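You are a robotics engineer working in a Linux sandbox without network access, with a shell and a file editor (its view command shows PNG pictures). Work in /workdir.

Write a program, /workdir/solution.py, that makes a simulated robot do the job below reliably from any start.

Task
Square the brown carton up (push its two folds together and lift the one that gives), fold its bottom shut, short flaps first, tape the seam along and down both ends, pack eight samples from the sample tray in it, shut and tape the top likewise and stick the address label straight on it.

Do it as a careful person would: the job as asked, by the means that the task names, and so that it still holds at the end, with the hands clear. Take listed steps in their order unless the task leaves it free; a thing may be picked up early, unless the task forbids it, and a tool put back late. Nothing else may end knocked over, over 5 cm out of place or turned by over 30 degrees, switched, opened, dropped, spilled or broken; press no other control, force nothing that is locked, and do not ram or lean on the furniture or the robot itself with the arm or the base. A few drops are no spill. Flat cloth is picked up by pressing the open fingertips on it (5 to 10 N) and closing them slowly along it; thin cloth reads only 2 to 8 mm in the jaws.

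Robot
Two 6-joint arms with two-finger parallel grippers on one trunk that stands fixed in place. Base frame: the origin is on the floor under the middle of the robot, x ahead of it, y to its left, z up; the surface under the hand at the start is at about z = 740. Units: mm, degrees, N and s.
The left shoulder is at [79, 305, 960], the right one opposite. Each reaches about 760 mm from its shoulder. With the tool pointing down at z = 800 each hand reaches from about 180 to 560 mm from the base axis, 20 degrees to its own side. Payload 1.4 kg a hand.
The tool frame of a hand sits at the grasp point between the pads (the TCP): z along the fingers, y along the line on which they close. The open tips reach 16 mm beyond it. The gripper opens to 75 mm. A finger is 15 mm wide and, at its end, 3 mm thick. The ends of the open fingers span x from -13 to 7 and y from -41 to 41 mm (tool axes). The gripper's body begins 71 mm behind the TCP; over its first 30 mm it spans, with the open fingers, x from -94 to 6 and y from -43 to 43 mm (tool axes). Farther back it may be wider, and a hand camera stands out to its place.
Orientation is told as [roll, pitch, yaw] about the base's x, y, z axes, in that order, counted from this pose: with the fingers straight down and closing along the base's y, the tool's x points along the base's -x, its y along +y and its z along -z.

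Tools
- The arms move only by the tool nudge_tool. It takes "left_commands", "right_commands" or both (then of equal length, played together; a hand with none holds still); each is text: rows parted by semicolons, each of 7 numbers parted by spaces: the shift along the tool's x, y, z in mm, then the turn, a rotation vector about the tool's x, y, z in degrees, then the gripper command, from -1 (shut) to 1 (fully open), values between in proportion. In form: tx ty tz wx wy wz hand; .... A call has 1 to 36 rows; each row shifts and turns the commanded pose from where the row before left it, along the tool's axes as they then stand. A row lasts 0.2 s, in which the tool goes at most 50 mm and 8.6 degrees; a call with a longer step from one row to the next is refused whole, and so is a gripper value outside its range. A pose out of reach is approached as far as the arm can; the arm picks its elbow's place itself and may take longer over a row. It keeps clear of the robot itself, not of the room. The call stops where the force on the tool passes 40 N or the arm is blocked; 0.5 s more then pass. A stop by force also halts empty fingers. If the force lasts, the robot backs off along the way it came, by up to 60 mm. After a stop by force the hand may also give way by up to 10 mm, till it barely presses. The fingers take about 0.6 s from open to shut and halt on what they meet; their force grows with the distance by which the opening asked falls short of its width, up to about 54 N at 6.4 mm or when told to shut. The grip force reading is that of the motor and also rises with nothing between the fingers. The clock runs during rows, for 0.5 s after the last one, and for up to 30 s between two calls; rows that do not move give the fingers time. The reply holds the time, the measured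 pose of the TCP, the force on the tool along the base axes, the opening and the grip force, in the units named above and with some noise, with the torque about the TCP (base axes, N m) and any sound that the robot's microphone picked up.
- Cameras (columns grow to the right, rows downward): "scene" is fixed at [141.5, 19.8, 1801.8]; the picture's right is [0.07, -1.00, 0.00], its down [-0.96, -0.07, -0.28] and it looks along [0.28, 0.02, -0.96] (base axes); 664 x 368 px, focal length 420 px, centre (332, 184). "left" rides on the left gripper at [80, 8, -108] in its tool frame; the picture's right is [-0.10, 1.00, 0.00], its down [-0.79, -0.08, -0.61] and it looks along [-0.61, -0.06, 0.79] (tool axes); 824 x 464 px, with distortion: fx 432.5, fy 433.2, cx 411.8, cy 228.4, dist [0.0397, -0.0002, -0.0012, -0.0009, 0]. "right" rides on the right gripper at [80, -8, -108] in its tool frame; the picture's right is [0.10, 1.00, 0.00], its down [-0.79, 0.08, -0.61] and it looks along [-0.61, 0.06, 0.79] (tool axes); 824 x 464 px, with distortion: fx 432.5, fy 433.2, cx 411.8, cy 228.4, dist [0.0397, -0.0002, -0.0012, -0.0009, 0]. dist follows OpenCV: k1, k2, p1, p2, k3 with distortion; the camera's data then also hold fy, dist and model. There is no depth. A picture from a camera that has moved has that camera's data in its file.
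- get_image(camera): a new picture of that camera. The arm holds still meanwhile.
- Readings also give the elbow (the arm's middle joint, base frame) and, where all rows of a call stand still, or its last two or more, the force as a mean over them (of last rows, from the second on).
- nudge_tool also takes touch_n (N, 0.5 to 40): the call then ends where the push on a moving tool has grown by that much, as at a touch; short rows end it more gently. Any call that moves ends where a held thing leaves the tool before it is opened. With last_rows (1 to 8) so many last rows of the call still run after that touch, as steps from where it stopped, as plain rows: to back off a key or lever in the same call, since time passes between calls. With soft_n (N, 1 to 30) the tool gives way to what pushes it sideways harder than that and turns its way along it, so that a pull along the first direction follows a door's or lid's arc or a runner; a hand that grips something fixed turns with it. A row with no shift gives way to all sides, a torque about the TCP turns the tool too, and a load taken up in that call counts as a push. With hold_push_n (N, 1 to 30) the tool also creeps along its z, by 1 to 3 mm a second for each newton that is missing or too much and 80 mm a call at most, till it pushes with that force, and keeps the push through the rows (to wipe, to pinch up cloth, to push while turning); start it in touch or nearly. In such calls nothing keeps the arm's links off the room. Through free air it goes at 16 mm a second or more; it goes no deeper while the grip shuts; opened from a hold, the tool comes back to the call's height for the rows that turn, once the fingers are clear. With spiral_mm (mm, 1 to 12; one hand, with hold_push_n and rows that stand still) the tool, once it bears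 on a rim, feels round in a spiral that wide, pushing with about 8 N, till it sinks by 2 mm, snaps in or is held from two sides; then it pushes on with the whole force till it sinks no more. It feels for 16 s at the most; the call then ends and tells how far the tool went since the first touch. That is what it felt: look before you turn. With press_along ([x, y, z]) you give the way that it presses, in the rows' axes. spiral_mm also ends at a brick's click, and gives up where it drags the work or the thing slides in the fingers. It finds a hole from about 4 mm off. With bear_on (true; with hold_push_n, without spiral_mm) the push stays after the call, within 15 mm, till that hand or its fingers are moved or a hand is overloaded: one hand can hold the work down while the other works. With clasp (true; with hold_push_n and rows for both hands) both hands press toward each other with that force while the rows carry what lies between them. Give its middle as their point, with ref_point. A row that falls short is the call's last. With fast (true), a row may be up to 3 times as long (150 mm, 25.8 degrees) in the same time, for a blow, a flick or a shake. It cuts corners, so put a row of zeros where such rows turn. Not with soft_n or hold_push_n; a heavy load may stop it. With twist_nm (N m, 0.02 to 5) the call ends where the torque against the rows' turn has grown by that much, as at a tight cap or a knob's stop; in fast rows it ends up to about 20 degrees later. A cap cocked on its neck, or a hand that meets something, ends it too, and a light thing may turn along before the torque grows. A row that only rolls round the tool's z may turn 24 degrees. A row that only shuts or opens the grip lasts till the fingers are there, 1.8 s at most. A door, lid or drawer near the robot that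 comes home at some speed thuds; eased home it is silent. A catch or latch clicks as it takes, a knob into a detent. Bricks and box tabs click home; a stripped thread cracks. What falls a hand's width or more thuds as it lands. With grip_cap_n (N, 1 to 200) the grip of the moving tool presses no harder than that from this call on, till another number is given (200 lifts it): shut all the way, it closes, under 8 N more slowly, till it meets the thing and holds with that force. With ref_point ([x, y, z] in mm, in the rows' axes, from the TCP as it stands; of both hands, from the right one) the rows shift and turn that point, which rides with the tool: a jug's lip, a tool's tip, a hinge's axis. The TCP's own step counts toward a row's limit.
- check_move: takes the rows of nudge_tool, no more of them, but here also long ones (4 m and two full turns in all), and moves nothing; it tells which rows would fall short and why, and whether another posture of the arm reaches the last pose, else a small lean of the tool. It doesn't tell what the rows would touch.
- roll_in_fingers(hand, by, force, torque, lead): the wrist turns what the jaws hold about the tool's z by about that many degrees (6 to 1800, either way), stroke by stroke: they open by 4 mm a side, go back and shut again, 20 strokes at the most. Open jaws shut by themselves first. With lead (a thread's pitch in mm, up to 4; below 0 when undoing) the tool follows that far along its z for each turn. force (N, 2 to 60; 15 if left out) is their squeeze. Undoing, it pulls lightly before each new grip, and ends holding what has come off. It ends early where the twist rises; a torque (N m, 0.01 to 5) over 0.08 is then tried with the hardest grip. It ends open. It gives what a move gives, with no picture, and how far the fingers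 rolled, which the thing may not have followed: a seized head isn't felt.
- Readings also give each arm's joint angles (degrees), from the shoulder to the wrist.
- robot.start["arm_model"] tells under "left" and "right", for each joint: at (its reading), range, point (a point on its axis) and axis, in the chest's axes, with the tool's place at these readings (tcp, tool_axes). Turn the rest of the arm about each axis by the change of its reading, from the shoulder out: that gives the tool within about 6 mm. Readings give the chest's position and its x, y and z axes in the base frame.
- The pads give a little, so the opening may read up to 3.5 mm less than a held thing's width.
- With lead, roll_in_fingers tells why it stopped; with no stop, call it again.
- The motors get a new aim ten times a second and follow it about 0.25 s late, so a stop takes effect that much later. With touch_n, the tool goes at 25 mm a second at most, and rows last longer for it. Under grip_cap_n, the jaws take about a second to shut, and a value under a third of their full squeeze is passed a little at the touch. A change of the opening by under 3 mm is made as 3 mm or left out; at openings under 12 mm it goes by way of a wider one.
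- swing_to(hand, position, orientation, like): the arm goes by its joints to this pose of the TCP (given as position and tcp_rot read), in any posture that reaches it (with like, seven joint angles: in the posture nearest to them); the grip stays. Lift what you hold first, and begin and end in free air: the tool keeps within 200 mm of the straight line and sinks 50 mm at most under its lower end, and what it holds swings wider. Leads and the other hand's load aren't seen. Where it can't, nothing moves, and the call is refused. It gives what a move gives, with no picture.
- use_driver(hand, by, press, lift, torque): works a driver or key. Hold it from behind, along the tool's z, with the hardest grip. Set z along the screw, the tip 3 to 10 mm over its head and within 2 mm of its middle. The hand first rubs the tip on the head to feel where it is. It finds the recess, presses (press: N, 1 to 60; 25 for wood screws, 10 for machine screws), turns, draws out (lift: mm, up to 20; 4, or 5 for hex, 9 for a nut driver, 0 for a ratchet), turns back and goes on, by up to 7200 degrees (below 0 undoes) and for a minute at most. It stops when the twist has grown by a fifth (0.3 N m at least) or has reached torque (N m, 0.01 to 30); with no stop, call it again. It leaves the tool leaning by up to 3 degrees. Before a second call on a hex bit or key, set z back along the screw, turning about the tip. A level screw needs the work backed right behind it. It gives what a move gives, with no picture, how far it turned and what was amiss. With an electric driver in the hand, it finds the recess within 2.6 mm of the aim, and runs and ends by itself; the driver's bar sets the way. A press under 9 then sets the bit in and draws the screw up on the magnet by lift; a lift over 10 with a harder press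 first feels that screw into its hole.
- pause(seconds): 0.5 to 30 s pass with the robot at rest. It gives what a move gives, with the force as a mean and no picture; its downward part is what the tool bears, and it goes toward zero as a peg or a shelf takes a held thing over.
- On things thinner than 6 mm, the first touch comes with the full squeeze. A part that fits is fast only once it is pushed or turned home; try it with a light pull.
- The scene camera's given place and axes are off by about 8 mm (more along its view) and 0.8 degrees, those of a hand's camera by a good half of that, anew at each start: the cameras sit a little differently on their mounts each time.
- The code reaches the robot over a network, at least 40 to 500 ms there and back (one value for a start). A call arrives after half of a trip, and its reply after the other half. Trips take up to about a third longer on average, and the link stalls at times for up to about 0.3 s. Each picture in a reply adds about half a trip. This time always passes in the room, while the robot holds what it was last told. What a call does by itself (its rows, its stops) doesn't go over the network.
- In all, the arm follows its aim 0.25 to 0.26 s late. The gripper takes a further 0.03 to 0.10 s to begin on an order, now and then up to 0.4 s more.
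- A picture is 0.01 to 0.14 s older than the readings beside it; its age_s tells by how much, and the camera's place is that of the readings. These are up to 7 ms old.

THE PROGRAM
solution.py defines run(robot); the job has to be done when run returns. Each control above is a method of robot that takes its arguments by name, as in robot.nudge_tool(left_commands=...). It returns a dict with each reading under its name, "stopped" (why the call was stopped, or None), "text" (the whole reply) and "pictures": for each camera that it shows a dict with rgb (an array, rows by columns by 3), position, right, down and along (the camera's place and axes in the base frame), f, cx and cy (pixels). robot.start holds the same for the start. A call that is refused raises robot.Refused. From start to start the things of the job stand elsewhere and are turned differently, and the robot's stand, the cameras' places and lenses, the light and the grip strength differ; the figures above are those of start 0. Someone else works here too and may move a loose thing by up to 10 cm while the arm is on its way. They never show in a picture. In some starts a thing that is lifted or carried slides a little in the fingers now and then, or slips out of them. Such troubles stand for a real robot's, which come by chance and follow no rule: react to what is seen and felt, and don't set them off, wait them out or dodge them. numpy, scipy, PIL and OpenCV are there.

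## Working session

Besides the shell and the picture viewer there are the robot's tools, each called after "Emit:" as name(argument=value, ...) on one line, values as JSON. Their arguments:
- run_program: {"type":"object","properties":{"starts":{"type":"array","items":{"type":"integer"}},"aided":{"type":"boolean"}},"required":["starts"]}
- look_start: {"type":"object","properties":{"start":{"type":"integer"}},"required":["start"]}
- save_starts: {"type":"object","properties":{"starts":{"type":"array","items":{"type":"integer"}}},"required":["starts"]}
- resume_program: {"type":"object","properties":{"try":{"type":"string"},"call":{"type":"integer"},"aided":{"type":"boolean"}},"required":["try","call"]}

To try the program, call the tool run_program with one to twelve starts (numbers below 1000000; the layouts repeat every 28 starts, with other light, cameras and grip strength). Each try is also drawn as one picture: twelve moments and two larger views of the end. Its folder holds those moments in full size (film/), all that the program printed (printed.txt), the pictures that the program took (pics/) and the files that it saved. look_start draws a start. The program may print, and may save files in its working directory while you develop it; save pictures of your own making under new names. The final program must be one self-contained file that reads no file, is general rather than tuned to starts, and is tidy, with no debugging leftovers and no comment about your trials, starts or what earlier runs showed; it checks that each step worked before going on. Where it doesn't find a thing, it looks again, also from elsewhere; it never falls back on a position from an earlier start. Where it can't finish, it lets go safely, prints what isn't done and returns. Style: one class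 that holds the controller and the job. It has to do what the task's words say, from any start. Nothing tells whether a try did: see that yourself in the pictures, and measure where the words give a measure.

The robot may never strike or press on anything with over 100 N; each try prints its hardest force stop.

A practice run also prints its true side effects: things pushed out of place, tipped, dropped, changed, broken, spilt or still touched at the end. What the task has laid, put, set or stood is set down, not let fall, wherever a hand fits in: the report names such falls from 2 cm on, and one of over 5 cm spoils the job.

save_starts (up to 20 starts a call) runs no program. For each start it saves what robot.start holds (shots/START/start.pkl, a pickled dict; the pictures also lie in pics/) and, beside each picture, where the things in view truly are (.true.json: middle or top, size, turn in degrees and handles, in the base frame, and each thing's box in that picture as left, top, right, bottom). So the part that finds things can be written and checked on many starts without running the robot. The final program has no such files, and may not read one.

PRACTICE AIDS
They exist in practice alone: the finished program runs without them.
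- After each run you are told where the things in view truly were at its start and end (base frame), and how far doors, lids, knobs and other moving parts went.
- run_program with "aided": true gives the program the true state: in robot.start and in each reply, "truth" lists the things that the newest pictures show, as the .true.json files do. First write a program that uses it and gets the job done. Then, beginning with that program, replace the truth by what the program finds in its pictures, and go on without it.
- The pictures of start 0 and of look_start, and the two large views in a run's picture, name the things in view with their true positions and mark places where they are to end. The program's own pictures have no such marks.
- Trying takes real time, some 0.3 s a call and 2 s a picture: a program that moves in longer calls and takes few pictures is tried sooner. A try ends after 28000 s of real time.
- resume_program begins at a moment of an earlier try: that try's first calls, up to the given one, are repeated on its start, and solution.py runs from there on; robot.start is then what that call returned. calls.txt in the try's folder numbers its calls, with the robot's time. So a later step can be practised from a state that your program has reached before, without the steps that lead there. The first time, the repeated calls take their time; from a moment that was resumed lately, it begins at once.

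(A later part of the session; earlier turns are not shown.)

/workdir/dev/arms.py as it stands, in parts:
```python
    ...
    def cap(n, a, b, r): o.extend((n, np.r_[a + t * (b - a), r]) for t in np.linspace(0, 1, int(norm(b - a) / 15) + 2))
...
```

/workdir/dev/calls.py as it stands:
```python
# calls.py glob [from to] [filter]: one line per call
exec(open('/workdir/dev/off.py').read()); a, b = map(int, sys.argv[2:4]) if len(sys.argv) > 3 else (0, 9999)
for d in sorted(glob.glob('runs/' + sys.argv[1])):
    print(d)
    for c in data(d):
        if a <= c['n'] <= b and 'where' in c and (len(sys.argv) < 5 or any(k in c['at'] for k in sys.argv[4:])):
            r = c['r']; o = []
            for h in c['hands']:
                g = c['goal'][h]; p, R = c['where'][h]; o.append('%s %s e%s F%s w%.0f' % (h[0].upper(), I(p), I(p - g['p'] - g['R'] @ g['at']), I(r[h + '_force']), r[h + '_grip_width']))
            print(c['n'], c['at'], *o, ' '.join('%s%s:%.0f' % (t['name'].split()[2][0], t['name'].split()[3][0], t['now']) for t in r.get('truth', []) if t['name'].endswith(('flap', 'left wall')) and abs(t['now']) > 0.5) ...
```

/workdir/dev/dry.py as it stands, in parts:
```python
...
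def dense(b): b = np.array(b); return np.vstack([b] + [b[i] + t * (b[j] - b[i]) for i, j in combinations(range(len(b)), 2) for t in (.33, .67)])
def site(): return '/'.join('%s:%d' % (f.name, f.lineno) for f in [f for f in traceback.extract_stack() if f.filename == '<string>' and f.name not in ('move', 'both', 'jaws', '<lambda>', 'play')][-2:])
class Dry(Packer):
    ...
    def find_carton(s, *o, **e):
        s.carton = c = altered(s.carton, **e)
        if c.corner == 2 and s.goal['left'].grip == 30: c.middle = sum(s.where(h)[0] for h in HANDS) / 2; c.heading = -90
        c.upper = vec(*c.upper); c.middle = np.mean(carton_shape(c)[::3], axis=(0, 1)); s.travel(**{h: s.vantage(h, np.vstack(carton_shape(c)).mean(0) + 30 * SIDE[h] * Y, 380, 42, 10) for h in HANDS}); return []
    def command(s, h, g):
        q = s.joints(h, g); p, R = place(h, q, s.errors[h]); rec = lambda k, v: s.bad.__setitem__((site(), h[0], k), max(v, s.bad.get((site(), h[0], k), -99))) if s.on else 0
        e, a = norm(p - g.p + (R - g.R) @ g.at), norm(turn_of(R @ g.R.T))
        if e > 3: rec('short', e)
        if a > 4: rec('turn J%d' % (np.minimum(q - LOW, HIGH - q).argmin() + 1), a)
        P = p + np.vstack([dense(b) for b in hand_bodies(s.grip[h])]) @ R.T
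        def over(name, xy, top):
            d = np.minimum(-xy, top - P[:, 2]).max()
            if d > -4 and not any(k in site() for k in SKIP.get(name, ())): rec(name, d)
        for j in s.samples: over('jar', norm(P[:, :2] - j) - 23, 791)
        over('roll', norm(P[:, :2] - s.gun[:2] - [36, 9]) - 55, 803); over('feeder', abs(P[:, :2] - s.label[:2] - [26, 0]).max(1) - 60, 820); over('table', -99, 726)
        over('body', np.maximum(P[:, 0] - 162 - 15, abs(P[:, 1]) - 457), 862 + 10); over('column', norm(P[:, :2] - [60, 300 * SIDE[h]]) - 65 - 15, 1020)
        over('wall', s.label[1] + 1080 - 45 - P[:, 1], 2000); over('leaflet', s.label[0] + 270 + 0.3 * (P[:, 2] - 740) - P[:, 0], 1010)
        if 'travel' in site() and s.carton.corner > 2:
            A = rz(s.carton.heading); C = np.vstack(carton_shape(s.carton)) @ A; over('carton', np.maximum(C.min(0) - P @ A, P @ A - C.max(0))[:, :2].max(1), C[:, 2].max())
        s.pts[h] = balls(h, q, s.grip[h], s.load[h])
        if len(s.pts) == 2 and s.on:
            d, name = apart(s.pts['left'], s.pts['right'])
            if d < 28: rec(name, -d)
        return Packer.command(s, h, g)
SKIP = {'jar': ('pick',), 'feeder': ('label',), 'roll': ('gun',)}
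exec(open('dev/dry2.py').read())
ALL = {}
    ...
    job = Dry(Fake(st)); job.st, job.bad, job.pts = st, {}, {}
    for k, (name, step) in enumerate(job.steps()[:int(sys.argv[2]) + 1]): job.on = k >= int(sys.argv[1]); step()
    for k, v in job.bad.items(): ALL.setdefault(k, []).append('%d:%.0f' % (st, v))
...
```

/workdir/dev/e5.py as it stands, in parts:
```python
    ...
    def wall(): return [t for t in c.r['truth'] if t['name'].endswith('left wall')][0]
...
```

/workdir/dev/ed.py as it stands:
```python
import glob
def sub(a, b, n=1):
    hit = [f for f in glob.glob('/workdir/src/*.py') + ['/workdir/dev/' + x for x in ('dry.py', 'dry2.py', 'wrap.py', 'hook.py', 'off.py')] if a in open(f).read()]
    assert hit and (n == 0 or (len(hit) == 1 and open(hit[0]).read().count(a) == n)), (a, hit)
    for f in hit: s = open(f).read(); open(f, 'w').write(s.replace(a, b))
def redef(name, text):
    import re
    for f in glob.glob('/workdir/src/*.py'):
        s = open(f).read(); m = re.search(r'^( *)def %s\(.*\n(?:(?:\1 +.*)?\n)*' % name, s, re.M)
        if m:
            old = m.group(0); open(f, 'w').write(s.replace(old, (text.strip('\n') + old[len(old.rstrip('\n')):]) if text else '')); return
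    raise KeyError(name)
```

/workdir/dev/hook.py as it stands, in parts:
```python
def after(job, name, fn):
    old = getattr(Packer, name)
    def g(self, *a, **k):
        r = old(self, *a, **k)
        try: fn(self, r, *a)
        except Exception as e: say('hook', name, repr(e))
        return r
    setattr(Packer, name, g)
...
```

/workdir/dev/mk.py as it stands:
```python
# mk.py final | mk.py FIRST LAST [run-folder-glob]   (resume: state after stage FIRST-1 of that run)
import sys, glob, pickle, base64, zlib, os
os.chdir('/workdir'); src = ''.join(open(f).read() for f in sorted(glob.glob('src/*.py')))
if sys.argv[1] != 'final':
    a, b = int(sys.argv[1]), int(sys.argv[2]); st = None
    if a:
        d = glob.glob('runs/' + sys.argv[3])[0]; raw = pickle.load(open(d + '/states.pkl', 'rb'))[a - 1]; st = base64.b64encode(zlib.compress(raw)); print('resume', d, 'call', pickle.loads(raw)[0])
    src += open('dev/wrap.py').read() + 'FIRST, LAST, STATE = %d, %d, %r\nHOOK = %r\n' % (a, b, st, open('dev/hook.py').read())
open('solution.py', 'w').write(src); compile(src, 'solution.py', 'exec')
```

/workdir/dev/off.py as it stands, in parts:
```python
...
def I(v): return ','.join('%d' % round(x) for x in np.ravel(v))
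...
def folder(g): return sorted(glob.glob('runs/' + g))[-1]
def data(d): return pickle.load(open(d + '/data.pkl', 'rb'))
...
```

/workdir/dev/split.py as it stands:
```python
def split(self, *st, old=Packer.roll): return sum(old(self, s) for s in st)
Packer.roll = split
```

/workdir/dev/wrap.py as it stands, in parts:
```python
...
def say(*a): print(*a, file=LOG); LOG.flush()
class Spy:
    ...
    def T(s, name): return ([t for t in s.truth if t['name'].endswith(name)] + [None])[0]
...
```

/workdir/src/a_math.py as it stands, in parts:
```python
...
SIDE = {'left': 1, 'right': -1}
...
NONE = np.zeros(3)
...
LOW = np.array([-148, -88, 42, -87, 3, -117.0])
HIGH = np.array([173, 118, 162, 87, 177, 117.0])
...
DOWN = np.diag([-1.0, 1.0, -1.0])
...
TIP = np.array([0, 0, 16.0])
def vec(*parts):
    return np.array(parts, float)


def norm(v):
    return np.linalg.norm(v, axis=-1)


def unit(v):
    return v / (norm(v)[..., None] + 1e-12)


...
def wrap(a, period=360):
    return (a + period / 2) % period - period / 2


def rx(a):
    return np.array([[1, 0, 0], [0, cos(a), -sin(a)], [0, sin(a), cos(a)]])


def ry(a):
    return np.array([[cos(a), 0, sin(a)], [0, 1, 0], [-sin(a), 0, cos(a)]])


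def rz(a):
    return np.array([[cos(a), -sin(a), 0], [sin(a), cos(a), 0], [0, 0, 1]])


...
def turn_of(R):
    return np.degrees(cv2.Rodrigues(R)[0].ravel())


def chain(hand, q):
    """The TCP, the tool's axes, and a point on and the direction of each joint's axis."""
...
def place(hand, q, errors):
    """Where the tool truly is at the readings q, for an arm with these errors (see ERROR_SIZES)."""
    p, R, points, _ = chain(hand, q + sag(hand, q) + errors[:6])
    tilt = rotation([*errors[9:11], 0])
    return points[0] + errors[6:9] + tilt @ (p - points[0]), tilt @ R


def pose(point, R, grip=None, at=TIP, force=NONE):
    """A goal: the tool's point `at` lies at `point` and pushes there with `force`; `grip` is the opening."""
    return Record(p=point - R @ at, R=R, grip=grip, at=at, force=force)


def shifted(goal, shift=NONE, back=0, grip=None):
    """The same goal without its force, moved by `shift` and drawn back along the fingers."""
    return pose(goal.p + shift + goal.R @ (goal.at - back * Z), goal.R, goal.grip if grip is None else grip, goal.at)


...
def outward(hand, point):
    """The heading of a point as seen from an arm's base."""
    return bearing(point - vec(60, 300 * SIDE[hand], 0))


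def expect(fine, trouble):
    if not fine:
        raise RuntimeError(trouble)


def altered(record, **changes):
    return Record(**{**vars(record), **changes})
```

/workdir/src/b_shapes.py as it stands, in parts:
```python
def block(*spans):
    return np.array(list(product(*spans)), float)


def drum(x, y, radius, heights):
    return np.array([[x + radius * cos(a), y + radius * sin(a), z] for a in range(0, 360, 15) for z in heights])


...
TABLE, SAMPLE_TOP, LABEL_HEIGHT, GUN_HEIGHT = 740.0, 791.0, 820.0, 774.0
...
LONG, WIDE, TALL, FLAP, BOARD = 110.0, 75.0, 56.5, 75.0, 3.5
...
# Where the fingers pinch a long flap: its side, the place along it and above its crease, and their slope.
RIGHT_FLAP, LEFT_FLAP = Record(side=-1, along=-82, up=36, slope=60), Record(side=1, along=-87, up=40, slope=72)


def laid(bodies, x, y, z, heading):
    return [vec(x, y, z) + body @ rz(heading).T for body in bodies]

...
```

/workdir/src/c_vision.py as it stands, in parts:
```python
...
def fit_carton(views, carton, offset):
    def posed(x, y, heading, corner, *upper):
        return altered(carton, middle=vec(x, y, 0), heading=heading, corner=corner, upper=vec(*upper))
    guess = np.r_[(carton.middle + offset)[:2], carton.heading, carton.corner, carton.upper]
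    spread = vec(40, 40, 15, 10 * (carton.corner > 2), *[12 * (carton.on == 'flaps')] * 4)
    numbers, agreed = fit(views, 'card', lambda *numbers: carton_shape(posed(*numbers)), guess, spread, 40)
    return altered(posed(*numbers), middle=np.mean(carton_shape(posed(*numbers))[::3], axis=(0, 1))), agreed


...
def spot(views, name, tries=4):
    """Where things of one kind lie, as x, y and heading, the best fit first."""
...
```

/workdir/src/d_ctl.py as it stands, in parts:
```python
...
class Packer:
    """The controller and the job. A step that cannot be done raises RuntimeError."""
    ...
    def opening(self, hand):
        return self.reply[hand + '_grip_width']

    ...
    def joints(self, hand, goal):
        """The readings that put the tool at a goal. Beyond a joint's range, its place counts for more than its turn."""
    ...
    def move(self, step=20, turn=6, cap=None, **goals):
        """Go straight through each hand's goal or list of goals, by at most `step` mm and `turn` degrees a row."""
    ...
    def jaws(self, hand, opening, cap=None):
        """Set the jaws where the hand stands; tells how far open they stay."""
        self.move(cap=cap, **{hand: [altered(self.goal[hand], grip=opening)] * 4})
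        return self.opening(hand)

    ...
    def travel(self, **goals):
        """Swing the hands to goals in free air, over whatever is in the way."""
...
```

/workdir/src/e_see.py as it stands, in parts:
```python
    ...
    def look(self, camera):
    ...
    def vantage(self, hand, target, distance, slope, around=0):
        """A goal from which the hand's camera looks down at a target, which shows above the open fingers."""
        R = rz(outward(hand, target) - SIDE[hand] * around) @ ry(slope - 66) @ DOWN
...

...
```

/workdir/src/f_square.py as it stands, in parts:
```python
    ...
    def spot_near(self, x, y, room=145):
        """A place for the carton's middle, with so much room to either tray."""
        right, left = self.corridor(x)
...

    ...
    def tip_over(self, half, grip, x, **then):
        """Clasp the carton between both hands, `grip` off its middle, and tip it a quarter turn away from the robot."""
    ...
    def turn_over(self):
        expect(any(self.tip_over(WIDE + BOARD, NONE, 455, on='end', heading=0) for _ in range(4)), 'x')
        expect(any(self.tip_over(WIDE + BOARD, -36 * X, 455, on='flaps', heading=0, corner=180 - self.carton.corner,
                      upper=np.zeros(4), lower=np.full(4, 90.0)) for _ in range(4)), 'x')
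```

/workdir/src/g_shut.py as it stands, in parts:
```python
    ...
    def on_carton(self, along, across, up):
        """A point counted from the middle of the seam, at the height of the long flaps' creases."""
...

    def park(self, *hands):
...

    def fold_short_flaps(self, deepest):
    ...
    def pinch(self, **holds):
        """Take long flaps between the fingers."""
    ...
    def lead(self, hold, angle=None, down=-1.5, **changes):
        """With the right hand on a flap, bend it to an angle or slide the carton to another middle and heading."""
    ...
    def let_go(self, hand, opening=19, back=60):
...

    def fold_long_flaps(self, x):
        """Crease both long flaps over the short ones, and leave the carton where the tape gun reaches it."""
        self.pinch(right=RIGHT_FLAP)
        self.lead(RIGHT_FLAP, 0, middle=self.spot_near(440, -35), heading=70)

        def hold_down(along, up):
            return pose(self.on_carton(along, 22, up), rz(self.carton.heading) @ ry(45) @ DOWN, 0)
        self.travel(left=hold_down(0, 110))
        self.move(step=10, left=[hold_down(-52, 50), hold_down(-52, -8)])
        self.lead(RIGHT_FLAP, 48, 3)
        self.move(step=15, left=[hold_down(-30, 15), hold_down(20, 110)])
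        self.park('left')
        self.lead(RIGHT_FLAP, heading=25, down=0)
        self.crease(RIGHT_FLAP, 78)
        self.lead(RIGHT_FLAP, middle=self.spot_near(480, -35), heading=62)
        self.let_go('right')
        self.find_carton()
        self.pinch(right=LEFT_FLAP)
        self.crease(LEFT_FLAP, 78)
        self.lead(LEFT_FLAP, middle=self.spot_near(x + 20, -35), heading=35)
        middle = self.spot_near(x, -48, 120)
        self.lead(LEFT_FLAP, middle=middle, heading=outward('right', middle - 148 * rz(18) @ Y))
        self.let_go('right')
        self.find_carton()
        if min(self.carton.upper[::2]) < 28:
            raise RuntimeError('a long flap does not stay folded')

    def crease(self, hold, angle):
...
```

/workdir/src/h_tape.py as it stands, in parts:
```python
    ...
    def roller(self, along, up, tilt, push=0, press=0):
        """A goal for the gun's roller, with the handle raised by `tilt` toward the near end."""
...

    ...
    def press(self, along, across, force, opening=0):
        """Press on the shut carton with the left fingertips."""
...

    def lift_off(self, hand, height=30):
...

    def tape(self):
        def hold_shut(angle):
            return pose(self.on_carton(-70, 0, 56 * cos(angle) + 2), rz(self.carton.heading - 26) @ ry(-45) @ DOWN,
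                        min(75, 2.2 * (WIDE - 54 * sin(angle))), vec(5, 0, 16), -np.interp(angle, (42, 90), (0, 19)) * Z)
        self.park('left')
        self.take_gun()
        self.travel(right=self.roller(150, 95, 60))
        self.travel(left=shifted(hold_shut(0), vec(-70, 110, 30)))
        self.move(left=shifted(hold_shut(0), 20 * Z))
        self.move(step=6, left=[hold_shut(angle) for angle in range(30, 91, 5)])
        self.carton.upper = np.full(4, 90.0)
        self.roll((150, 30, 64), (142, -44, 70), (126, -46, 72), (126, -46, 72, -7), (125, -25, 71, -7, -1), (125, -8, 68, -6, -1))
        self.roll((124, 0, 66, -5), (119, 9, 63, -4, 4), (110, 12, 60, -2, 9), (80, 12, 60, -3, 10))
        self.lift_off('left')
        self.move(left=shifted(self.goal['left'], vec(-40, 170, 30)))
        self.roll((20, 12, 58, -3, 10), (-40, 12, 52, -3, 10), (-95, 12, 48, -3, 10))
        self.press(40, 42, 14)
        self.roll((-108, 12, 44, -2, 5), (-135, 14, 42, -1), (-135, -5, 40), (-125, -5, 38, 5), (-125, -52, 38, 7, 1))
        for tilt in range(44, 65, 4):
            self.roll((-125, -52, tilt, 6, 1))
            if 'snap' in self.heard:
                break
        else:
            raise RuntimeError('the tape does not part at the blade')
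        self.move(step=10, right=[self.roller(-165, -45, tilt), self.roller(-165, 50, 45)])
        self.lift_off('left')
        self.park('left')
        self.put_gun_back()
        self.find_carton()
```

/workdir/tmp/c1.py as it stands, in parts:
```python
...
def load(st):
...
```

```bash
cd /workdir && cat > src/i_pack.py <<'E'

    # Packing

    def find_samples(self, views):
        """The samples that stand outside the carton."""
        return [cap[:2] for cap in spot(views, 'sample', 14)
                if norm(cap[:2] - self.gun[:2]) > 170 and norm(cap[:2] - self.carton.middle[:2]) > 105]

    def at_sample(self, foot, attitude, tilt, grip):
        """A goal for the foot of a sample that is held by its top, with the fingers tilted forward."""
        R = ry(-tilt) @ DOWN
        return pose(foot, attitude @ R, grip, TIP + vec(-3, 0, -30) @ R)

    def pick(self, tilt, choice):
        """Lift the nearest or the farthest sample (`choice` is min or max)."""
        def distance(sample):
            return norm(sample - (60, 300))
        self.travel(left=self.vantage('left', vec(*np.mean(self.samples, axis=0), SAMPLE_TOP), 330, 72))
        self.samples = self.find_samples([self.look('left'), self.look('scene')])
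        foot = vec(*choice(self.samples, key=distance), SAMPLE_TOP - 46)
        goal = self.at_sample(foot, rz(outward('left', foot)), tilt, 64)
        self.travel(left=shifted(goal, 65 * Z))
        self.move(step=12, left=goal)
        expect(39 < self.jaws('left', 0, 25) < 46.5, 'the fingers missed the sample')
        self.samples = [sample for sample in self.samples if norm(sample - foot[:2]) > 1]
        self.load['left'] = Record(weight=0.8, middle=TIP, points=goal.at + drum(0, 0, 23, (0, 46)) @ goal.R)
        self.move(step=12, left=shifted(goal, 95 * Z, grip=0))

    def stow(self, slot, side):
        """Stand the sample in the carton's far half, leaning a little so that the hand keeps clear of the wall."""
        M = rz(wrap(self.carton.heading, 180))

        def at(across, up, slide=0):
            foot = self.carton.middle + M @ vec(slot.along + slide, side * across, up - TALL + 2 * BOARD)
            return self.at_sample(foot, M @ rx(6 * side), slot.tilt, 0)
        self.travel(left=at(22, 205))
        self.move(step=10, left=[at(26, 62), at(32, 52), at(32, 6)])
        self.move(step=3, left=[at(32, 6, slot.slide), at(32, 2, slot.slide)])
        expect(self.opening('left') > 39, 'the sample slipped out of the fingers')
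        self.load['left'] = None
        self.jaws('left', 53)
        self.move(step=10, left=[shifted(goal, grip=53) for goal in (at(32, 25, slot.slide / 2), at(24, 60), at(22, 175))])

    def pack(self):
        middle = self.spot_near(370, -30)
        for turn in (0, 180):
            self.bring(MID_FLAP, middle, outward('left', middle) + turn)
            for slot, side in product(SLOTS, (-1, 1)):
                self.pick(slot.tilt, slot.choice)
                self.stow(slot, side)
                self.find_carton()

    # Labelling

    def at_label(self, point, heading, tilt, grip=0):
        return pose(point, rz(heading) @ ry(tilt) @ rz(30) @ np.column_stack([Y, Z, X]), grip)

    def take_label(self):
        end = vec(*self.label[:2], LABEL_HEIGHT) - 43 * rz(self.label[2]) @ X
        goal = self.at_label(end, self.label[2], 20, 30)
        self.travel(right=shifted(goal, vec(-30, -20, 40)))
        self.move(step=8, right=[shifted(goal, vec(-28, -16, 0)), goal])
        self.jaws('right', 0, 15)
        self.move(step=5, right=shifted(goal, 100 * Z, grip=0))
        self.load['right'] = Record(weight=0, middle=TIP, points=TIP + block((0, 100), (-40, 40), (-65,)) @ goal.R)

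    def lay_label(self):
        def at(along, up, grip=0):
            return self.at_label(self.on_carton(along, -36, BOARD + up), self.carton.heading, 24, grip)
        self.travel(right=at(-26, 95))
        self.move(step=5, right=[at(-26, 52), at(-33, 35), at(-40, 20), at(-43, 8)])
        self.press(40, -27, 12)
        self.load['right'] = None
        self.move(step=4, right=[at(-43, 11, 11)] * 3 + [at(-103, 17, 11)])
        self.move(right=shifted(at(-110, 50, 11), -120 * Y))
        for along in (0, -42):
            self.lift_off('left')
            self.press(along, -36, 8)
        self.lift_off('left')
        self.find_carton()
E
python - <<'E'
exec(open('dev/ed.py').read())
sub("RIGHT_FLAP, LEFT_FLAP = Record(side=-1, along=-82, up=36, slope=60), Record(side=1, along=-87, up=40, slope=72)\n",
"""RIGHT_FLAP, LEFT_FLAP = Record(side=-1, along=-82, up=36, slope=60), Record(side=1, along=-87, up=40, slope=72)
MID_FLAP, BENT_FLAP = Record(side=-1, along=0, up=42, slope=15), Record(side=-1, along=-84, up=40, slope=55)
# Where samples go: the place along the carton, the fingers' tilt, a last slide, and which sample suits that tilt.
SLOTS = Record(along=74, tilt=39, slide=8, choice=max), Record(along=28, tilt=12, slide=0, choice=min)
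""")
sub("""        self.lead(LEFT_FLAP, middle=self.spot_near(x + 20, -35), heading=35)
        middle = self.spot_near(x, -48, 120)
        self.lead(LEFT_FLAP, middle=middle, heading=outward('right', middle - 148 * rz(18) @ Y))
        self.let_go('right')
        self.find_carton()
        if min(self.carton.upper[::2]) < 28:
            raise RuntimeError('a long flap does not stay folded')
""","""        self.let_go('right')
        self.find_carton()
        expect(min(self.carton.upper[::2]) > 28, 'a long flap does not stay folded')
        middle = self.spot_near(x, -48, 125)
        self.bring(BENT_FLAP, middle, outward('right', middle - 147 * rz(18) @ Y))
""")
sub("    def fold_long_flaps(self, x):", '''    def bring(self, hold, middle, heading):
        """Slide the carton by a flap to a place and heading."""
        for _ in range(4):
            if norm((middle - self.carton.middle)[:2]) < 9 and abs(heading - self.carton.heading) < 3:
                return
            self.park('left')
            self.pinch(right=hold)
            self.lead(hold, middle=middle, heading=heading)
            self.let_go('right')
            self.find_carton()
        raise RuntimeError('the carton does not slide into place')

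    def fold_long_flaps(self, x):''')
sub("(142, -44, 70), (126, -46, 72), (126, -46, 72, -7), (125, -25, 71, -7, -1)", "(142, -50, 74), (126, -54, 78), (126, -54, 78, -7), (125, -40, 77, -7, -1), (125, -25, 72, -7, -1)")
open('src/y_run.py','w').write('''
    def top_short(self):
        self.bring(MID_FLAP, self.spot_near(410, 0), 90)
        self.fold_short_flaps(145)

    def steps(self):
        return [('survey', self.survey), ('square', self.square_up), ('stand', self.stand_up),
                ('short', lambda: self.fold_short_flaps(150)), ('long', lambda: self.fold_long_flaps(380)), ('tape', self.tape),
                ('flip', self.turn_over), ('pack', self.pack), ('short', self.top_short), ('long', lambda: self.fold_long_flaps(400)), ('tape', self.tape),
                ('take', self.take_label), ('label', self.lay_label)]
''')
open('dev/dry2.py','w').write('''Dry.look = lambda s, c: None
Dry.find_samples = lambda s, v: s.samples
''')
E
python dev/dry.py 4 12 22 3 5 15
```

```text
t 1114.0000000000014
tape:1005/roll:975 r column 22:22 3:16 5:16 15:22
tape:1012 r column 22:4 3:-2 5:-2 15:4
<genexpr>:847/tip_over:839 l turn J3 22:9 3:13 5:13 15:9
tip_over:840/travel:606 l carton 22:9 3:0 5:0 15:15
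pack:1065/pick:1039 l body 22:2
pack:1065/pick:1040 l body 22:2
pack:1066/stow:1058 l turn J3 22:4 15:4
bring:908/let_go:898 r turn J3 22:10 3:12 5:12 15:11
bring:909/travel:606 r turn J3 22:5 3:6 5:6 15:5
bring:907/lead:891 r turn J3 22:6 3:7 5:7 15:7
bring:908/let_go:897 r turn J3 22:6 3:7 5:7 15:7
fold_short_flaps:870/travel:606 l carton 22:10 3:10 5:10 15:10
fold_short_flaps:870/travel:606 r carton 22:10 3:10 5:10 15:10
crease:939/lead:891 r body 22:0 3:0 5:0 15:0
crease:941/lead:891 r body 22:-0 3:-0 5:-0 15:-0
bring:907/lead:891 r body 22:5 3:4 5:4 15:5
bring:908/let_go:897 r body 22:5 3:4 5:4 15:5
bring:908/let_go:898 r body 22:6 3:3 5:3 15:6
tape:997 l body 22:0 3:-1 5:-1 15:0
tape:1001/lift_off:986 l body 22:0 3:-1 5:-1 15:0
tape:1007/roll:975 r column 22:14 3:8 5:8 15:14
lay_label:1090 r turn J3 22:14 3:10 5:10 15:14
lay_label:1091 r turn J3 22:13 3:10 5:10 15:13
lay_label:1091 r column 22:3 15:3
lay_label:1096/travel:606 r column 22:3 15:3
tip_over:840/travel:606 l turn J3 3:6 5:6
bring:906/pinch:878 r turn J3 3:6 5:6
bring:906/pinch:880 r turn J3 3:6 5:6
take_label:1078 r body 5:20
take_label:1079 r body 5:12
take_label:1080 r body 5:9
```

```bash
cd /workdir && python - <<'E'
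exec(open('dev/ed.py').read())
sub("""        middle = self.spot_near(370, -30)
        for turn in (0, 180):
            self.bring(MID_FLAP, middle, outward('left', middle) + turn)
            for slot, side in product(SLOTS, (-1, 1)):
                self.pick(slot.tilt, slot.choice)
                self.stow(slot, side)
                self.find_carton()
""","""        middle = self.spot_near(375, -15)
        for turns in (((-1, 0),), ((-1, 90), (1, 180))):
            for side, turn in turns:
                self.bring(altered(MID_FLAP, side=side), middle, outward('left', middle) + turn)
            for slot, side in product(SLOTS, (-1, 1)):
                self.pick(slot.tilt, slot.choice)
                self.stow(slot, side)
                self.find_carton()
""")
sub("@ rz(30) @ np.column_stack", "@ rz(38) @ np.column_stack"); sub("self.label[2], 20, 30)", "self.label[2], 23, 30)")
sub("vec(-30, -20, 40)", "vec(-21, -12, 40)"); sub("vec(-28, -16, 0)", "vec(-21, -12, 0)")
sub("fold_long_flaps(380)", "fold_long_flaps(385)"); sub("fold_long_flaps(400)", "fold_long_flaps(422)")
sub("(126, -54, 78), (126, -54, 78, -7), (125, -40, 77, -7, -1)", "(126, -54, 77), (126, -54, 77, -7), (125, -40, 76, -7, -1)")
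sub("rec('turn J%d' % (np.minimum(q - LOW, HIGH - q).argmin() + 1), a)", "rec('turn J%d%s' % (np.minimum(q - LOW, HIGH - q).argmin() + 1, '+-'[int((q - LOW).min() < (HIGH - q).min())]), a)")
sub("job.on = k >= int(sys.argv[1]); step()", "job.on = k >= int(sys.argv[1]); globals()['STAGE'] = k; step()")
sub("def site(): return '/'.join(", "def site(): return '%d ' % STAGE + '/'.join(")
E
python dev/dry.py 4 12 22 3 5 15
```

```text
t 1126.6000000000006
5 tape:1012 r column 22:-3 15:-3
6 <genexpr>:847/tip_over:839 l turn J3+ 22:8 3:12 5:12 15:8
6 tip_over:840/travel:606 l carton 22:10 3:6 5:6 15:17
7 pack:1066/pick:1039 l body 22:2
7 pack:1066/pick:1040 l body 22:2
8 bring:906/pinch:878 r turn J3- 22:5 3:7 5:7 15:5
8 bring:906/pinch:880 r turn J3- 22:5 3:7 5:7 15:5
8 bring:907/lead:891 r turn J3- 22:6 3:8 5:8 15:7
8 bring:908/let_go:897 r turn J3- 22:6 3:7 5:7 15:7
8 bring:908/let_go:898 r turn J3- 22:10 3:11 5:11 15:11
8 bring:909/travel:606 r turn J3- 22:5 3:5 5:5 15:5
8 fold_short_flaps:870/travel:606 l carton 22:10 3:10 5:10 15:10
8 fold_short_flaps:870/travel:606 r carton 22:10 3:10 5:10 15:10
9 crease:939/lead:891 r body 22:0 3:0 5:0 15:0
9 crease:941/lead:891 r body 22:-0 3:-0 5:-0 15:-0
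9 bring:907/lead:891 r body 22:-0 15:-0
9 bring:908/let_go:897 r body 22:-0 15:-0
9 bring:908/let_go:898 r body 22:-1 3:-3 5:-3 15:-1
10 tape:1005/roll:975 r column 22:16 3:7 5:7 15:16
10 tape:1007/roll:975 r column 22:8 3:2 5:2 15:8
10 tape:1012 r column 22:-2 3:-4 5:-4 15:-2
12 lay_label:1091 r turn J3+ 22:4 15:4
12 lay_label:1092 r turn J3+ 22:4 15:4
6 tip_over:840/travel:606 l turn J3+ 3:6 5:6
10 tape:999/roll:975 r turn J3- 3:4 5:4
11 take_label:1079 r body 5:12
11 take_label:1080 r body 5:5
11 take_label:1081 r body 5:1
```

```bash
cd /workdir && cat > tmp/t3.py <<'E'
exec(open('dev/off.py').read())
job=Packer.__new__(Packer); job.errors={'right':np.zeros(18)}
def ev(*s):
    g=job.roller(*s); q=job.joints('right',g); p,R=place('right',q,job.errors['right']); _,_,P,A=chain('right',q); c=p+R@vec(88,-8,-119)-P[1]; lat=c@A[1]; rad=norm(c-lat*A[1])
    u=unit(P[2]-P[1]); up=norm(c-max(0,c@u)*u)-36-17
    t=turn_of(R@g.R.T)@rz(job.carton.heading)
    return 'q3 %d dev %s cam %d,%d'%(q[2],I(t),np.hypot(max(abs(lat)-45,0),max(rad-33,0))-17,up)
for top,xs in ((872,(385,395)),(798,(422,435,448))):
  for x in xs:
    for d in (140,147,155):
        m=vec(x,-48,top); job.carton=Record(middle=m,heading=outward('right',m-d*rz(18)@Y))
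        print(top,x,d,'|',ev(126,-54,77)[:-12],'|',ev(-135,-5,41),'|',ev(-125,-52,40))
E
python tmp/t3.py
```

```text
872 385 140 | q3 42 dev 0,-1,- | q3 140 dev 0,0,0 cam 140,48 | q3 149 dev 0,0,0 cam 89,28
872 385 147 | q3 42 dev 0,-1,- | q3 142 dev 0,0,0 cam 140,66 | q3 152 dev 0,0,0 cam 90,42
872 385 155 | q3 42 dev 0,0, | q3 146 dev 0,0,0 cam 141,87 | q3 157 dev 0,0,0 cam 91,58
872 395 140 | q3 42 dev 0,-2,- | q3 139 dev 0,0,0 cam 140,54 | q3 148 dev 0,0,0 cam 90,34
872 395 147 | q3 42 dev 0,-1,- | q3 142 dev 0,0,0 cam 140,71 | q3 152 dev 0,0,0 cam 91,47
872 395 155 | q3 42 dev 0,-1,- | q3 146 dev 0,0,0 cam 141,90 | q3 156 dev 0,0,0 cam 92,61
798 422 140 | q3 42 dev 0,-1,- | q3 151 dev 0,0,0 cam 71,35 | q3 157 dev 0,0,0 cam 29,22
798 422 147 | q3 42 dev 0,-1,- | q3 155 dev 0,0,0 cam 72,44 | q3 161 dev 0,0,0 cam 30,27
798 422 155 | q3 42 dev 0,-1,- | q3 159 dev 0,0,0 cam 73,53 | q3 161 dev 0,0,1 cam 32,29
798 435 140 | q3 42 dev 0,-2,- | q3 150 dev 0,0,0 cam 76,42 | q3 156 dev 0,0,0 cam 36,30
798 435 147 | q3 42 dev 0,-2,- | q3 154 dev 0,0,0 cam 76,50 | q3 160 dev 0,0,0 cam 37,34
798 435 155 | q3 42 dev 0,-1,- | q3 158 dev 0,0,0 cam 77,58 | q3 161 dev 0,0,1 cam 39,37
798 448 140 | q3 42 dev 0,-3,- | q3 149 dev 0,0,0 cam 81,50 | q3 155 dev 0,0,0 cam 44,38
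798 448 147 | q3 42 dev 0,-2,- | q3 153 dev 0,0,0 cam 81,57 | q3 158 dev 0,0,0 cam 44,41
798 448 155 | q3 42 dev 0,-2,- | q3 157 dev 0,0,0 cam 82,64 | q3 161 dev 0,0,0 cam 46,45
```

```bash
cd /workdir && python - <<'E'
exec(open('dev/ed.py').read())
sub("fold_long_flaps(422)", "fold_long_flaps(415)"); sub("self.bring(MID_FLAP, self.spot_near(410, 0), 90)", "self.bring(altered(MID_FLAP, side=1), self.spot_near(410, 0), 90)")
sub("self.tip_over(WIDE + BOARD, NONE, 455,", "self.tip_over(WIDE + BOARD, 25 * X, 440,")
sub("; over('column', norm(P[:, :2] - [60, 300 * SIDE[h]]) - 65 - 15, 1020)", """
        _, _, J, A = chain(h, q); c = p + R @ vec(88, 8 * SIDE[h], -119) - J[1]; lat = c @ A[1]; u = unit(J[2] - J[1])
        d = min(np.hypot(max(abs(lat) - 45, 0), max(norm(c - lat * A[1]) - 33, 0)), norm(c - max(0, c @ u) * u) - 36, norm((c + J[1] - J[0])[:2]) - 30 + max(0, c[2]) * 9) - 17
        if d < 20: rec('column', -d)""")
sub("            if d > -4 and not any(k in site() for k in SKIP.get(name, ())): rec(name, d)", """            if d > -4 and not any(k in site() for k in SKIP.get(name, ())):
                rec(name, d)
                if s.on and os.environ.get('V') == name: print(site(), h, round(d), 'tip', I(p + R @ TIP), 'pt', I((P[np.minimum(-xy, top - P[:, 2]).argmax()] - p) @ R), 'carton', I(s.carton.middle), I(q))""")
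E
V=carton python dev/dry.py 2 6 22
```

```text
2 tip_over:840/travel:606 left 32 tip 456,87,867 pt -92,46,-58 carton 396,-9,872 23,26,152,-71,65,-80
2 tip_over:840/travel:606 left 30 tip 456,87,904 pt -64,39,-34 carton 396,-9,872 23,15,151,-59,65,-80
2 tip_over:840/travel:606 left 30 tip 456,87,941 pt -64,-25,-34 carton 396,-9,872 23,6,149,-48,65,-80
2 tip_over:840/travel:606 left 30 tip 456,87,977 pt -64,-40,-34 carton 396,-9,872 23,-2,145,-36,65,-80
2 tip_over:840/travel:606 left 17 tip 456,87,1014 pt 6,-28,16 carton 396,-9,872 23,-8,140,-26,65,-80
3 fold_short_flaps:870/travel:606 left 10 tip 396,81,997 pt 6,-3,16 carton 396,-9,872 24,11,88,58,57,-62
3 fold_short_flaps:870/travel:606 right 10 tip 396,-98,997 pt 6,3,16 carton 396,-9,872 21,10,89,60,56,-65
6 tip_over:840/travel:606 left 9 tip 375,82,906 pt -34,25,-8 carton 465,-11,853 48,3,162,-57,107,-67
6 tip_over:840/travel:606 left 4 tip 375,82,942 pt -19,-32,-3 carton 465,-11,853 48,-8,159,-43,107,-67
6 tip_over:840/travel:606 left 4 tip 375,82,978 pt -19,-32,-3 carton 465,-11,853 49,-17,153,-27,108,-66
t 407.0
2 tip_over:840/travel:606 l carton 22:32
3 fold_short_flaps:870/travel:606 l carton 22:10
3 fold_short_flaps:870/travel:606 r carton 22:10
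6 <genexpr>:847/tip_over:839 l turn J3+ 22:5
6 tip_over:840/travel:606 l carton 22:9
```

```bash
cd /workdir && cat >> dev/hook0.py <<'E'
def jars():
    c = SPY.T('inside')
    if not c: return ''
    M = rz(wrap(c['yaw'], 180)); return ' '.join(I([*((vec(*t['centre']) - c['top']) @ M)[:2], t['centre'][2]]) + ('/%d' % t['tilt'] if t.get('tilt', 0) > 2 else '') for t in SPY.truth if t['name'] == 'sample' and norm((vec(*t['centre']) - c['top'])[:2]) < 125)
globals()['jars'] = jars
after(job, 'find_carton', lambda j, r, *a: jars() and say('   jars', jars()))
def lb(j, r, *a):
    t, c = SPY.T('address label'), SPY.T('inside')
    if t and c and t['centre'][2] > 830: say('   label', I((vec(*t['centre']) - c['top']) @ rz(wrap(c['yaw'], 180))), 'yaw', wrap(t['yaw'] - c['yaw'] + 90, 180), t.get('tilt'), t.get('foot_top_z'))
after(job, 'find_carton', lb); after(job, 'press', lb)
E
cat dev/hook0.py dev/split.py > dev/hook.py; python dev/mk.py 7 12 077_start22
```

```text
resume runs/077_start22 call 214
```

Emit:
resume_program(try="077_start22", call=214, aided=true)

```text
start 22: the program ran to its end; ended at 766 s after 106 calls; force stops 0; side effects: none; picture: runs/078_start22/film.png
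truly, at the start (base frame, mm): brown carton middle [409.0, 0.0, 742.0], turned -80.0 degrees; sample middle [466.0, 299.0, 768.0], turned -114.0 degrees; brown carton inside top [360.0, -8.0, 818.0], turned -80.0 degrees; sample middle [294.0, 258.0, 768.0], turned -110.0 degrees; sample middle [391.0, 319.0, 768.0], turned -103.0 degrees; sample middle [315.0, 339.0, 768.0], turned -117.0 degrees; sample middle [369.0, 238.0, 768.0], turned -96.0 degrees; sample middle [520.0, 198.0, 768.0], turned -93.0 degrees; sample middle [444.0, 218.0, 768.0], turned -107.0 degrees; sample middle [541.0, 279.0, 768.0], turned -100.0 degrees; address label middle [385.0, -514.0, 820.0], turned -90.0 degrees; brown carton front bottom flap middle [316.0, -16.0, 742.0], turned to 0.0 degrees (shut 90.0, open 0.0); brown carton left bottom flap middle [314.0, 19.0, 748.0], turned to 0.0 degrees (shut 90.0, open 0.0); sample tray middle [417.0, 268.0, 746.0], turned -105.0 degrees; brown carton back bottom flap middle [342.0, -164.0, 751.0], turned to 0.0 degrees (shut 90.0, open 0.0); brown carton left wall middle [403.0, 35.0, 748.0], turned to 2.0 degrees (shut 90.0, open 0.0)
truly, at the end (base frame, mm): brown carton middle [338.0, -57.0, 797.0], turned 135.0 degrees; sample middle [360.0, 75.0, 770.0], turned 34.0 degrees; brown carton inside top [392.0, -4.0, 748.0], turned 135.0 degrees; sample middle [315.0, 33.0, 770.0], turned 54.0 degrees; sample middle [399.0, 39.0, 769.0], turned 55.0 degrees; sample middle [353.0, -3.0, 769.0], turned 26.0 degrees; sample middle [315.0, 339.0, 768.0], turned -117.0 degrees; sample middle [444.0, 218.0, 768.0], turned -107.0 degrees; address label middle [385.0, -514.0, 820.0], turned -90.0 degrees; sample middle [294.0, 258.0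, 768.0], turned -110.0 degrees; sample middle [410.0, 313.0, 768.0], turned -119.0 degrees; sample tray middle [418.0, 268.0, 746.0], turned -105.0 degrees; brown carton front top flap middle [338.0, -57.0, 891.0], turned to 1.1 degrees (shut 90.0, open 0.0); brown carton left top flap middle [471.0, -83.0, 887.0], turned to 1.2 degrees (shut 90.0, open 0.0); brown carton back wall middle [447.0, 50.0, 797.0], turned to 89.8 degrees (shut 90.0, open 0.0); brown carton right wall middle [314.0, 76.0, 797.0], turned to 90.2 degrees (shut 90.0, open 0.0)
truly, parts that move: brown carton front bottom flap turns from 90 (shut) to 0 (open) degrees: 0 at the start, -4.8 to 90.3 on the way, 90.2 at the end; brown carton left bottom flap turns from 90 (shut) to 0 (open) degrees: 0 at the start, 0 to 90.3 on the way, 89.9 at the end; brown carton back bottom flap turns from 90 (shut) to 0 (open) degrees: 0 at the start, -0.8 to 90.4 on the way, 90.2 at the end; brown carton left wall turns from 90 (shut) to 0 (open) degrees: 2 at the start, 2 to 90.2 on the way, 90.2 at the end; brown carton right bottom flap turns from 90 (shut) to 0 (open) degrees: 86.4 at the start, 86.3 to 95.9 on the way, 89.9 at the end; brown carton right wall turns from 90 (shut) to 0 (open) degrees: 87.4 at the start, 87.4 to 90.3 on the way, 90.2 at the end; brown carton back wall turns from 90 (shut) to 0 (open) degrees: 92.6 at the start, 89.8 to 92.6 on the way, 89.8 at the end; brown carton right top flap turns from 90 (shut) to 0 (open) degrees: 0 at the start, -0.9 to 0 on the way, -0.9 at the end
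FAIL #317 RuntimeError('the fingers missed the sample') [('pack', 1066), ('pick', 1040), ('expect', 160)]
```

```bash
cd /workdir && cat runs/078_start22/log.txt | cut -c1-200
```

```text
== 7 pack #214 t535
#225 carton 375,-12,798 hd -44.1 cor 93.5 4,0,3,-1 ok 0.82/1 | T ('445,47,797', -43.0) lt:1 bt:1 lw:90 ft:1 rt:0
#241 carton 375,-17,798 hd -44.1 cor 93.9 4,0,0,1 ok 1.00/9 | T ('445,42,797', -43.0) lt:1 bt:1 lw:90 ft:1 rt:-0
#257 carton 376,-20,798 hd -43.6 cor 94.3 5,-1,0,1 ok 1.00/9 | T ('446,40,797', -43.0) lt:1 bt:1 lw:90 ft:1 rt:-1
#273 carton 375,-21,798 hd -43.3 cor 93.5 4,-1,0,1 ok 1.00/8 | T ('444,39,797', -43.0) lt:1 bt:1 lw:90 ft:1 rt:-1
#289 carton 375,-21,798 hd -43.3 cor 93.9 4,-1,0,0 ok 1.00/8 | T ('444,39,797', -43.0) lt:1 bt:1 lw:90 ft:1 rt:-1
#300 carton 378,-11,798 hd 45.3 cor 87.9 3,-1,5,2 ok 0.91/1 | T ('341,50,797', 45.0) lt:1 ft:1 lw:90 bt:1 rt:-1 lb:90
#311 carton 375,-7,798 hd 134.0 cor 94.1 3,-1,2,1 ok 0.91/1 | T ('338,-57,797', 135.0) rt:-1 ft:1 bt:1 lt:1 lw:90 fb:90 bb:90
FAIL #317 RuntimeError('the fingers missed the sample') [('pack', 1066), ('pick', 1040), ('expect', 160)]
```

```bash
cd /workdir
python dev/calls.py 078_start22 214 318 pick stow lead | cut -c1-110 | sed 's/ [a-z][a-z]:[-0-9]*//g'; python - <<'E'
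exec(open('dev/off.py').read())
for c in data(folder('078*')):
    if c['n'] in (312,313,314,315,316,317): print(c['n'],[I(t['centre']) for t in c['r'].get('truth',[]) if t['name'].startswith('sample') and t['centre'][1]>300], set(t['name'] for t in c['r'].get('truth',[]) if 'sample' in t['name']))
E
```

```text
runs/078_start22
219 lead:891 R 325,-67,899 e3,1,1 F2,1,3 w3 
226 pick:1034 L 363,260,974 e-3,-1,2 F-2,0,0 w75 
229 pick:1038 L 528,273,842 e-3,-1,2 F1,-1,0 w64 
230 pick:1039 L 525,274,749 e-3,0,4 F0,0,1 w64 
231 pick:1040 L 526,274,748 e-2,0,3 F1,1,2 w44 
232 pick:1043 L 526,274,841 e-2,0,1 F0,1,-3 w44 
233 stow:1052 L 415,-78,986 e-2,1,3 F0,0,0 w44 
234 stow:1053 L 406,-88,758 e0,-2,3 F0,0,1 w44 
235 stow:1054 L 410,-93,753 e-1,-1,2 F-2,1,0 w44 
236 stow:1057 L 411,-93,753 e0,-1,2 F1,0,1 w53 
237 stow:1058 L 412,-80,922 e-1,-1,-2 F1,0,-2 w53 
242 pick:1034 L 363,261,973 e-3,-1,0 F-3,0,-2 w75 
245 pick:1038 L 505,192,841 e-3,0,1 F1,1,-2 w63 
246 pick:1039 L 504,191,748 e-2,-1,3 F-2,0,1 w63 
247 pick:1040 L 504,192,748 e-2,0,3 F0,1,2 w44 
248 pick:1043 L 504,192,839 e-2,-1,-1 F0,0,-2 w44 
249 stow:1052 L 442,-60,988 e-1,-3,4 F0,0,0 w44 
250 stow:1053 L 452,-46,759 e2,-1,4 F-1,-1,0 w44 
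251 stow:1054 L 456,-52,755 e0,-1,4 F0,0,0 w44 
252 stow:1057 L 456,-51,754 e0,0,3 F1,0,0 w54 
253 stow:1058 L 442,-54,921 e-1,-1,-3 F-1,1,-2 w54 
258 pick:1034 L 344,274,976 e-3,-1,3 F-2,1,-2 w74 
261 pick:1038 L 355,232,842 e-3,-1,2 F1,0,0 w64 
262 pick:1039 L 353,233,747 e-2,-1,2 F1,0,0 w64 
263 pick:1040 L 353,234,747 e-3,0,2 F2,-1,2 w44 
264 pick:1043 L 354,234,839 e-2,0,-1 F1,0,-1 w44 
265 stow:1052 L 382,-51,986 e0,1,3 F-3,3,-3 w44 
266 stow:1053 L 373,-63,758 e-1,-1,3 F0,0,1 w44 
267 stow:1054 L 374,-64,754 e0,-2,4 F0,0,1 w44 
268 stow:1057 L 374,-64,754 e0,-2,4 F0,0,0 w53 
269 stow:1058 L 379,-56,921 e-1,-1,-3 F-2,0,-1 w53 
274 pick:1034 L 375,268,974 e-4,-2,2 F0,1,0 w75 
277 pick:1038 L 376,313,841 e-4,-2,1 F2,0,-1 w65 
278 pick:1039 L 375,313,747 e-2,-2,2 F1,0,2 w65 
279 pick:1040 L 374,313,747 e-4,-3,2 F-1,0,2 w44 
280 pick:1043 L 374,313,839 e-3,-2,-1 F0,0,-2 w44 
281 stow:1052 L 407,-28,988 e-1,-3,4 F2,-1,0 w44 
282 stow:1053 L 419,-19,758 e1,-2,4 F0,0,0 w44 
283 stow:1054 L 418,-18,755 e0,-1,4 F-1,0,1 w44 
284 stow:1057 L 416,-18,753 e-1,-1,2 F1,0,0 w53 
285 stow:1058 L 410,-27,924 e-1,-2,0 F3,-4,1 w53 
294 lead:891 R 430,-64,899 e-1,0,0 F-3,-2,-2 w3 
305 lead:891 R 324,-63,898 e3,2,0 F0,0,0 w3 
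312 pick:1034 L 392,249,972 e-3,-4,1 F-2,2,-1 w75 
315 pick:1038 L 453,292,840 e-3,-2,0 F0,0,0 w65 
316 pick:1039 L 449,292,747 e-4,-3,2 F0,0,0 w65 
317 pick:1040 L 450,291,746 e-4,-3,1 F0,1,0 w0 
312 ['315,339,768'] {'sample', 'sample tray'}
313 ['315,339,768'] {'sample', 'sample tray'}
314 ['315,339,768'] {'sample', 'sample tray'}
315 ['315,339,768', '410,313,768'] {'sample', 'sample tray'}
316 ['315,339,768', '410,313,768'] {'sample', 'sample tray'}
317 ['315,339,768', '410,313,768'] {'sample', 'sample tray'}
```

```bash
cd /workdir && python - <<'E'
exec(open('dev/ed.py').read())
sub("10 * (carton.corner > 2)", "10 * (carton.corner > 2 and carton.lower[0] == 0)")
sub("corner=180 - self.carton.corner,", "corner=90,")
sub("""        self.travel(left=shifted(goal, 65 * Z))
        self.move(step=12, left=goal)
""", """        self.travel(left=shifted(goal, 65 * Z))
        if not any(norm(sample - foot[:2]) < 5 for sample in self.find_samples([self.look('left')])):
            return self.pick(tilt, choice)
        self.move(step=12, left=goal)
""")
E
python dev/mk.py 7 12 077_start22
```

```text
resume runs/077_start22 call 214
```

Emit:
resume_program(try="077_start22", call=214, aided=true)

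```text
start 22: the program ran to its end; ended at 833 s after 143 calls; force stops 0; side effects: none; picture: runs/079_start22/film.png
truly, at the start (base frame, mm): brown carton middle [409.0, 0.0, 742.0], turned -80.0 degrees; sample middle [466.0, 299.0, 768.0], turned -114.0 degrees; brown carton inside top [360.0, -8.0, 818.0], turned -80.0 degrees; sample middle [294.0, 258.0, 768.0], turned -110.0 degrees; sample middle [391.0, 319.0, 768.0], turned -103.0 degrees; sample middle [315.0, 339.0, 768.0], turned -117.0 degrees; sample middle [369.0, 238.0, 768.0], turned -96.0 degrees; sample middle [520.0, 198.0, 768.0], turned -93.0 degrees; sample middle [444.0, 218.0, 768.0], turned -107.0 degrees; sample middle [541.0, 279.0, 768.0], turned -100.0 degrees; address label middle [385.0, -514.0, 820.0], turned -90.0 degrees; brown carton front bottom flap middle [316.0, -16.0, 742.0], turned to 0.0 degrees (shut 90.0, open 0.0); brown carton left bottom flap middle [314.0, 19.0, 748.0], turned to 0.0 degrees (shut 90.0, open 0.0); sample tray middle [417.0, 268.0, 746.0], turned -105.0 degrees; brown carton back bottom flap middle [342.0, -164.0, 751.0], turned to 0.0 degrees (shut 90.0, open 0.0); brown carton left wall middle [403.0, 35.0, 748.0], turned to 2.0 degrees (shut 90.0, open 0.0)
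truly, at the end (base frame, mm): brown carton middle [350.0, -78.0, 797.0], turned 134.0 degrees; sample middle [438.0, -106.0, 770.0], turned -141.0 degrees; sample middle [482.0, -64.0, 770.0], turned -161.0 degrees; sample middle [315.0, 339.0, 768.0], turned -117.0 degrees; address label middle [385.0, -514.0, 820.0], turned -90.0 degrees; sample middle [294.0, 258.0, 768.0], turned -110.0 degrees; brown carton right top flap middle [327.0, 56.0, 887.0], turned to -1.4 degrees (shut 90.0, open 0.0); brown carton front top flap middle [351.0, -77.0, 891.0], turned to 1.1 degrees (shut 90.0, open 0.0); brown carton right wall middle [327.0, 56.0, 797.0], turned to 90.2 degrees (shut 90.0, open 0.0); brown carton back top flap middle [460.0, 29.0, 891.0], turned to 1.2 degrees (shut 90.0, open 0.0); brown carton left top flap middle [484.0, -105.0, 887.0], turned to -1.4 degrees (shut 90.0, open 0.0); brown carton back wall middle [461.0, 29.0, 797.0], turned to 89.8 degrees (shut 90.0, open 0.0); brown carton left wall middle [484.0, -104.0, 797.0], turned to 90.2 degrees (shut 90.0, open 0.0); brown carton front bottom flap middle [378.0, -51.0, 742.0], turned to 90.1 degrees (shut 90.0, open 0.0); sample tray middle [417.0, 268.0, 746.0], turned -105.0 degrees; brown carton back bottom flap middle [433.0, 2.0, 742.0], turned to 90.1 degrees (shut 90.0, open 0.0)
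truly, parts that move: brown carton front bottom flap turns from 90 (shut) to 0 (open) degrees: 0 at the start, 0 to 90.2 on the way, 90.1 at the end; brown carton left bottom flap turns from 90 (shut) to 0 (open) degrees: 0 at the start, 0 to 89.9 on the way, 89.8 at the end; brown carton back bottom flap turns from 90 (shut) to 0 (open) degrees: 0 at the start, 0 to 90.2 on the way, 90.1 at the end; brown carton left wall turns from 90 (shut) to 0 (open) degrees: 2 at the start, 2 to 90.2 on the way, 90.2 at the end; brown carton front top flap turns from 90 (shut) to 0 (open) degrees: 1.4 at the start, 1.1 to 3.4 on the way, 1.1 at the end; brown carton left top flap turns from 90 (shut) to 0 (open) degrees: 1.2 at the start, -5.1 to 1.2 on the way, -1.4 at the end; brown carton back top flap turns from 90 (shut) to 0 (open) degrees: 1.4 at the start, 1 to 3.7 on the way, 1.2 at the end; brown carton back wall turns from 90 (shut) to 0 (open) degrees: 89.8 at the start, 89.8 to 89.8 on the way, 89.8 at the end
  return _methods._mean(a, axis=axis, dtype=dtype,
  ret = ret.dtype.type(ret / rcount)
FAIL #354 TypeError('Value after * must be an iterable, not numpy.float64') [('pack', 1068), ('pick', 1034)]
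```

```bash
cd /workdir; cat runs/079_start22/log.txt | cut -c1-170
```

```text
== 7 pack #214 t535
#225 carton 378,-14,798 hd -44.3 cor 90.1 3,1,4,-1 ok 0.82/1 | T ('445,47,797', -44.0) lt:1 bt:1 lw:90 ft:1 rt:0
#242 carton 381,-22,798 hd -44.5 cor 90.1 4,0,0,1 ok 1.00/11 | T ('449,40,797', -44.0) lt:1 bt:1 lw:90 ft:1 rt:-0
#259 carton 386,-28,798 hd -44.0 cor 90.1 5,-1,-1,2 ok 1.00/10 | T ('452,35,797', -43.0) lt:1 bt:1 lw:90 ft:1 rt:-1
#276 carton 385,-30,798 hd -43.4 cor 90.1 4,-1,-1,2 ok 1.00/12 | T ('452,33,797', -43.0) lt:1 bt:1 ft:1 lw:90 rt:-2
#293 carton 389,-32,798 hd -44.3 cor 90.1 4,0,-1,2 ok 1.00/10 | T ('456,31,797', -44.0) lt:1 bt:1 lw:90 ft:1 rt:-1
#304 carton 375,-14,798 hd 44.9 cor 90.1 2,-1,4,2 ok 0.89/1 | T ('336,45,797', 44.0) lt:1 ft:1 lw:90 bt:1 rt:-1 lb:90
#315 carton 381,-15,798 hd 133.9 cor 90.1 2,-1,1,2 ok 0.92/1 | T ('340,-62,797', 134.0) rt:-1 ft:1 bt:1 lt:1 lw:90 fb:90
#337 carton 386,-25,798 hd 133.0 cor 90.1 -1,0,4,-1 ok 1.00/12 | T ('344,-70,797', 134.0) rt:-1 ft:1 bt:1 lt:-2 lw:90 fb:90
#354 carton 392,-32,798 hd 133.6 cor 90.1 -1,0,5,-1 ok 1.00/6 | T ('350,-78,797', 134.0) rt:-1 ft:1 bt:1 lt:-1 lw:90 fb:90 bb:90
FAIL #354 TypeError('Value after * must be an iterable, not numpy.float64') [('pack', 1068), ('pick', 1034)]
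```

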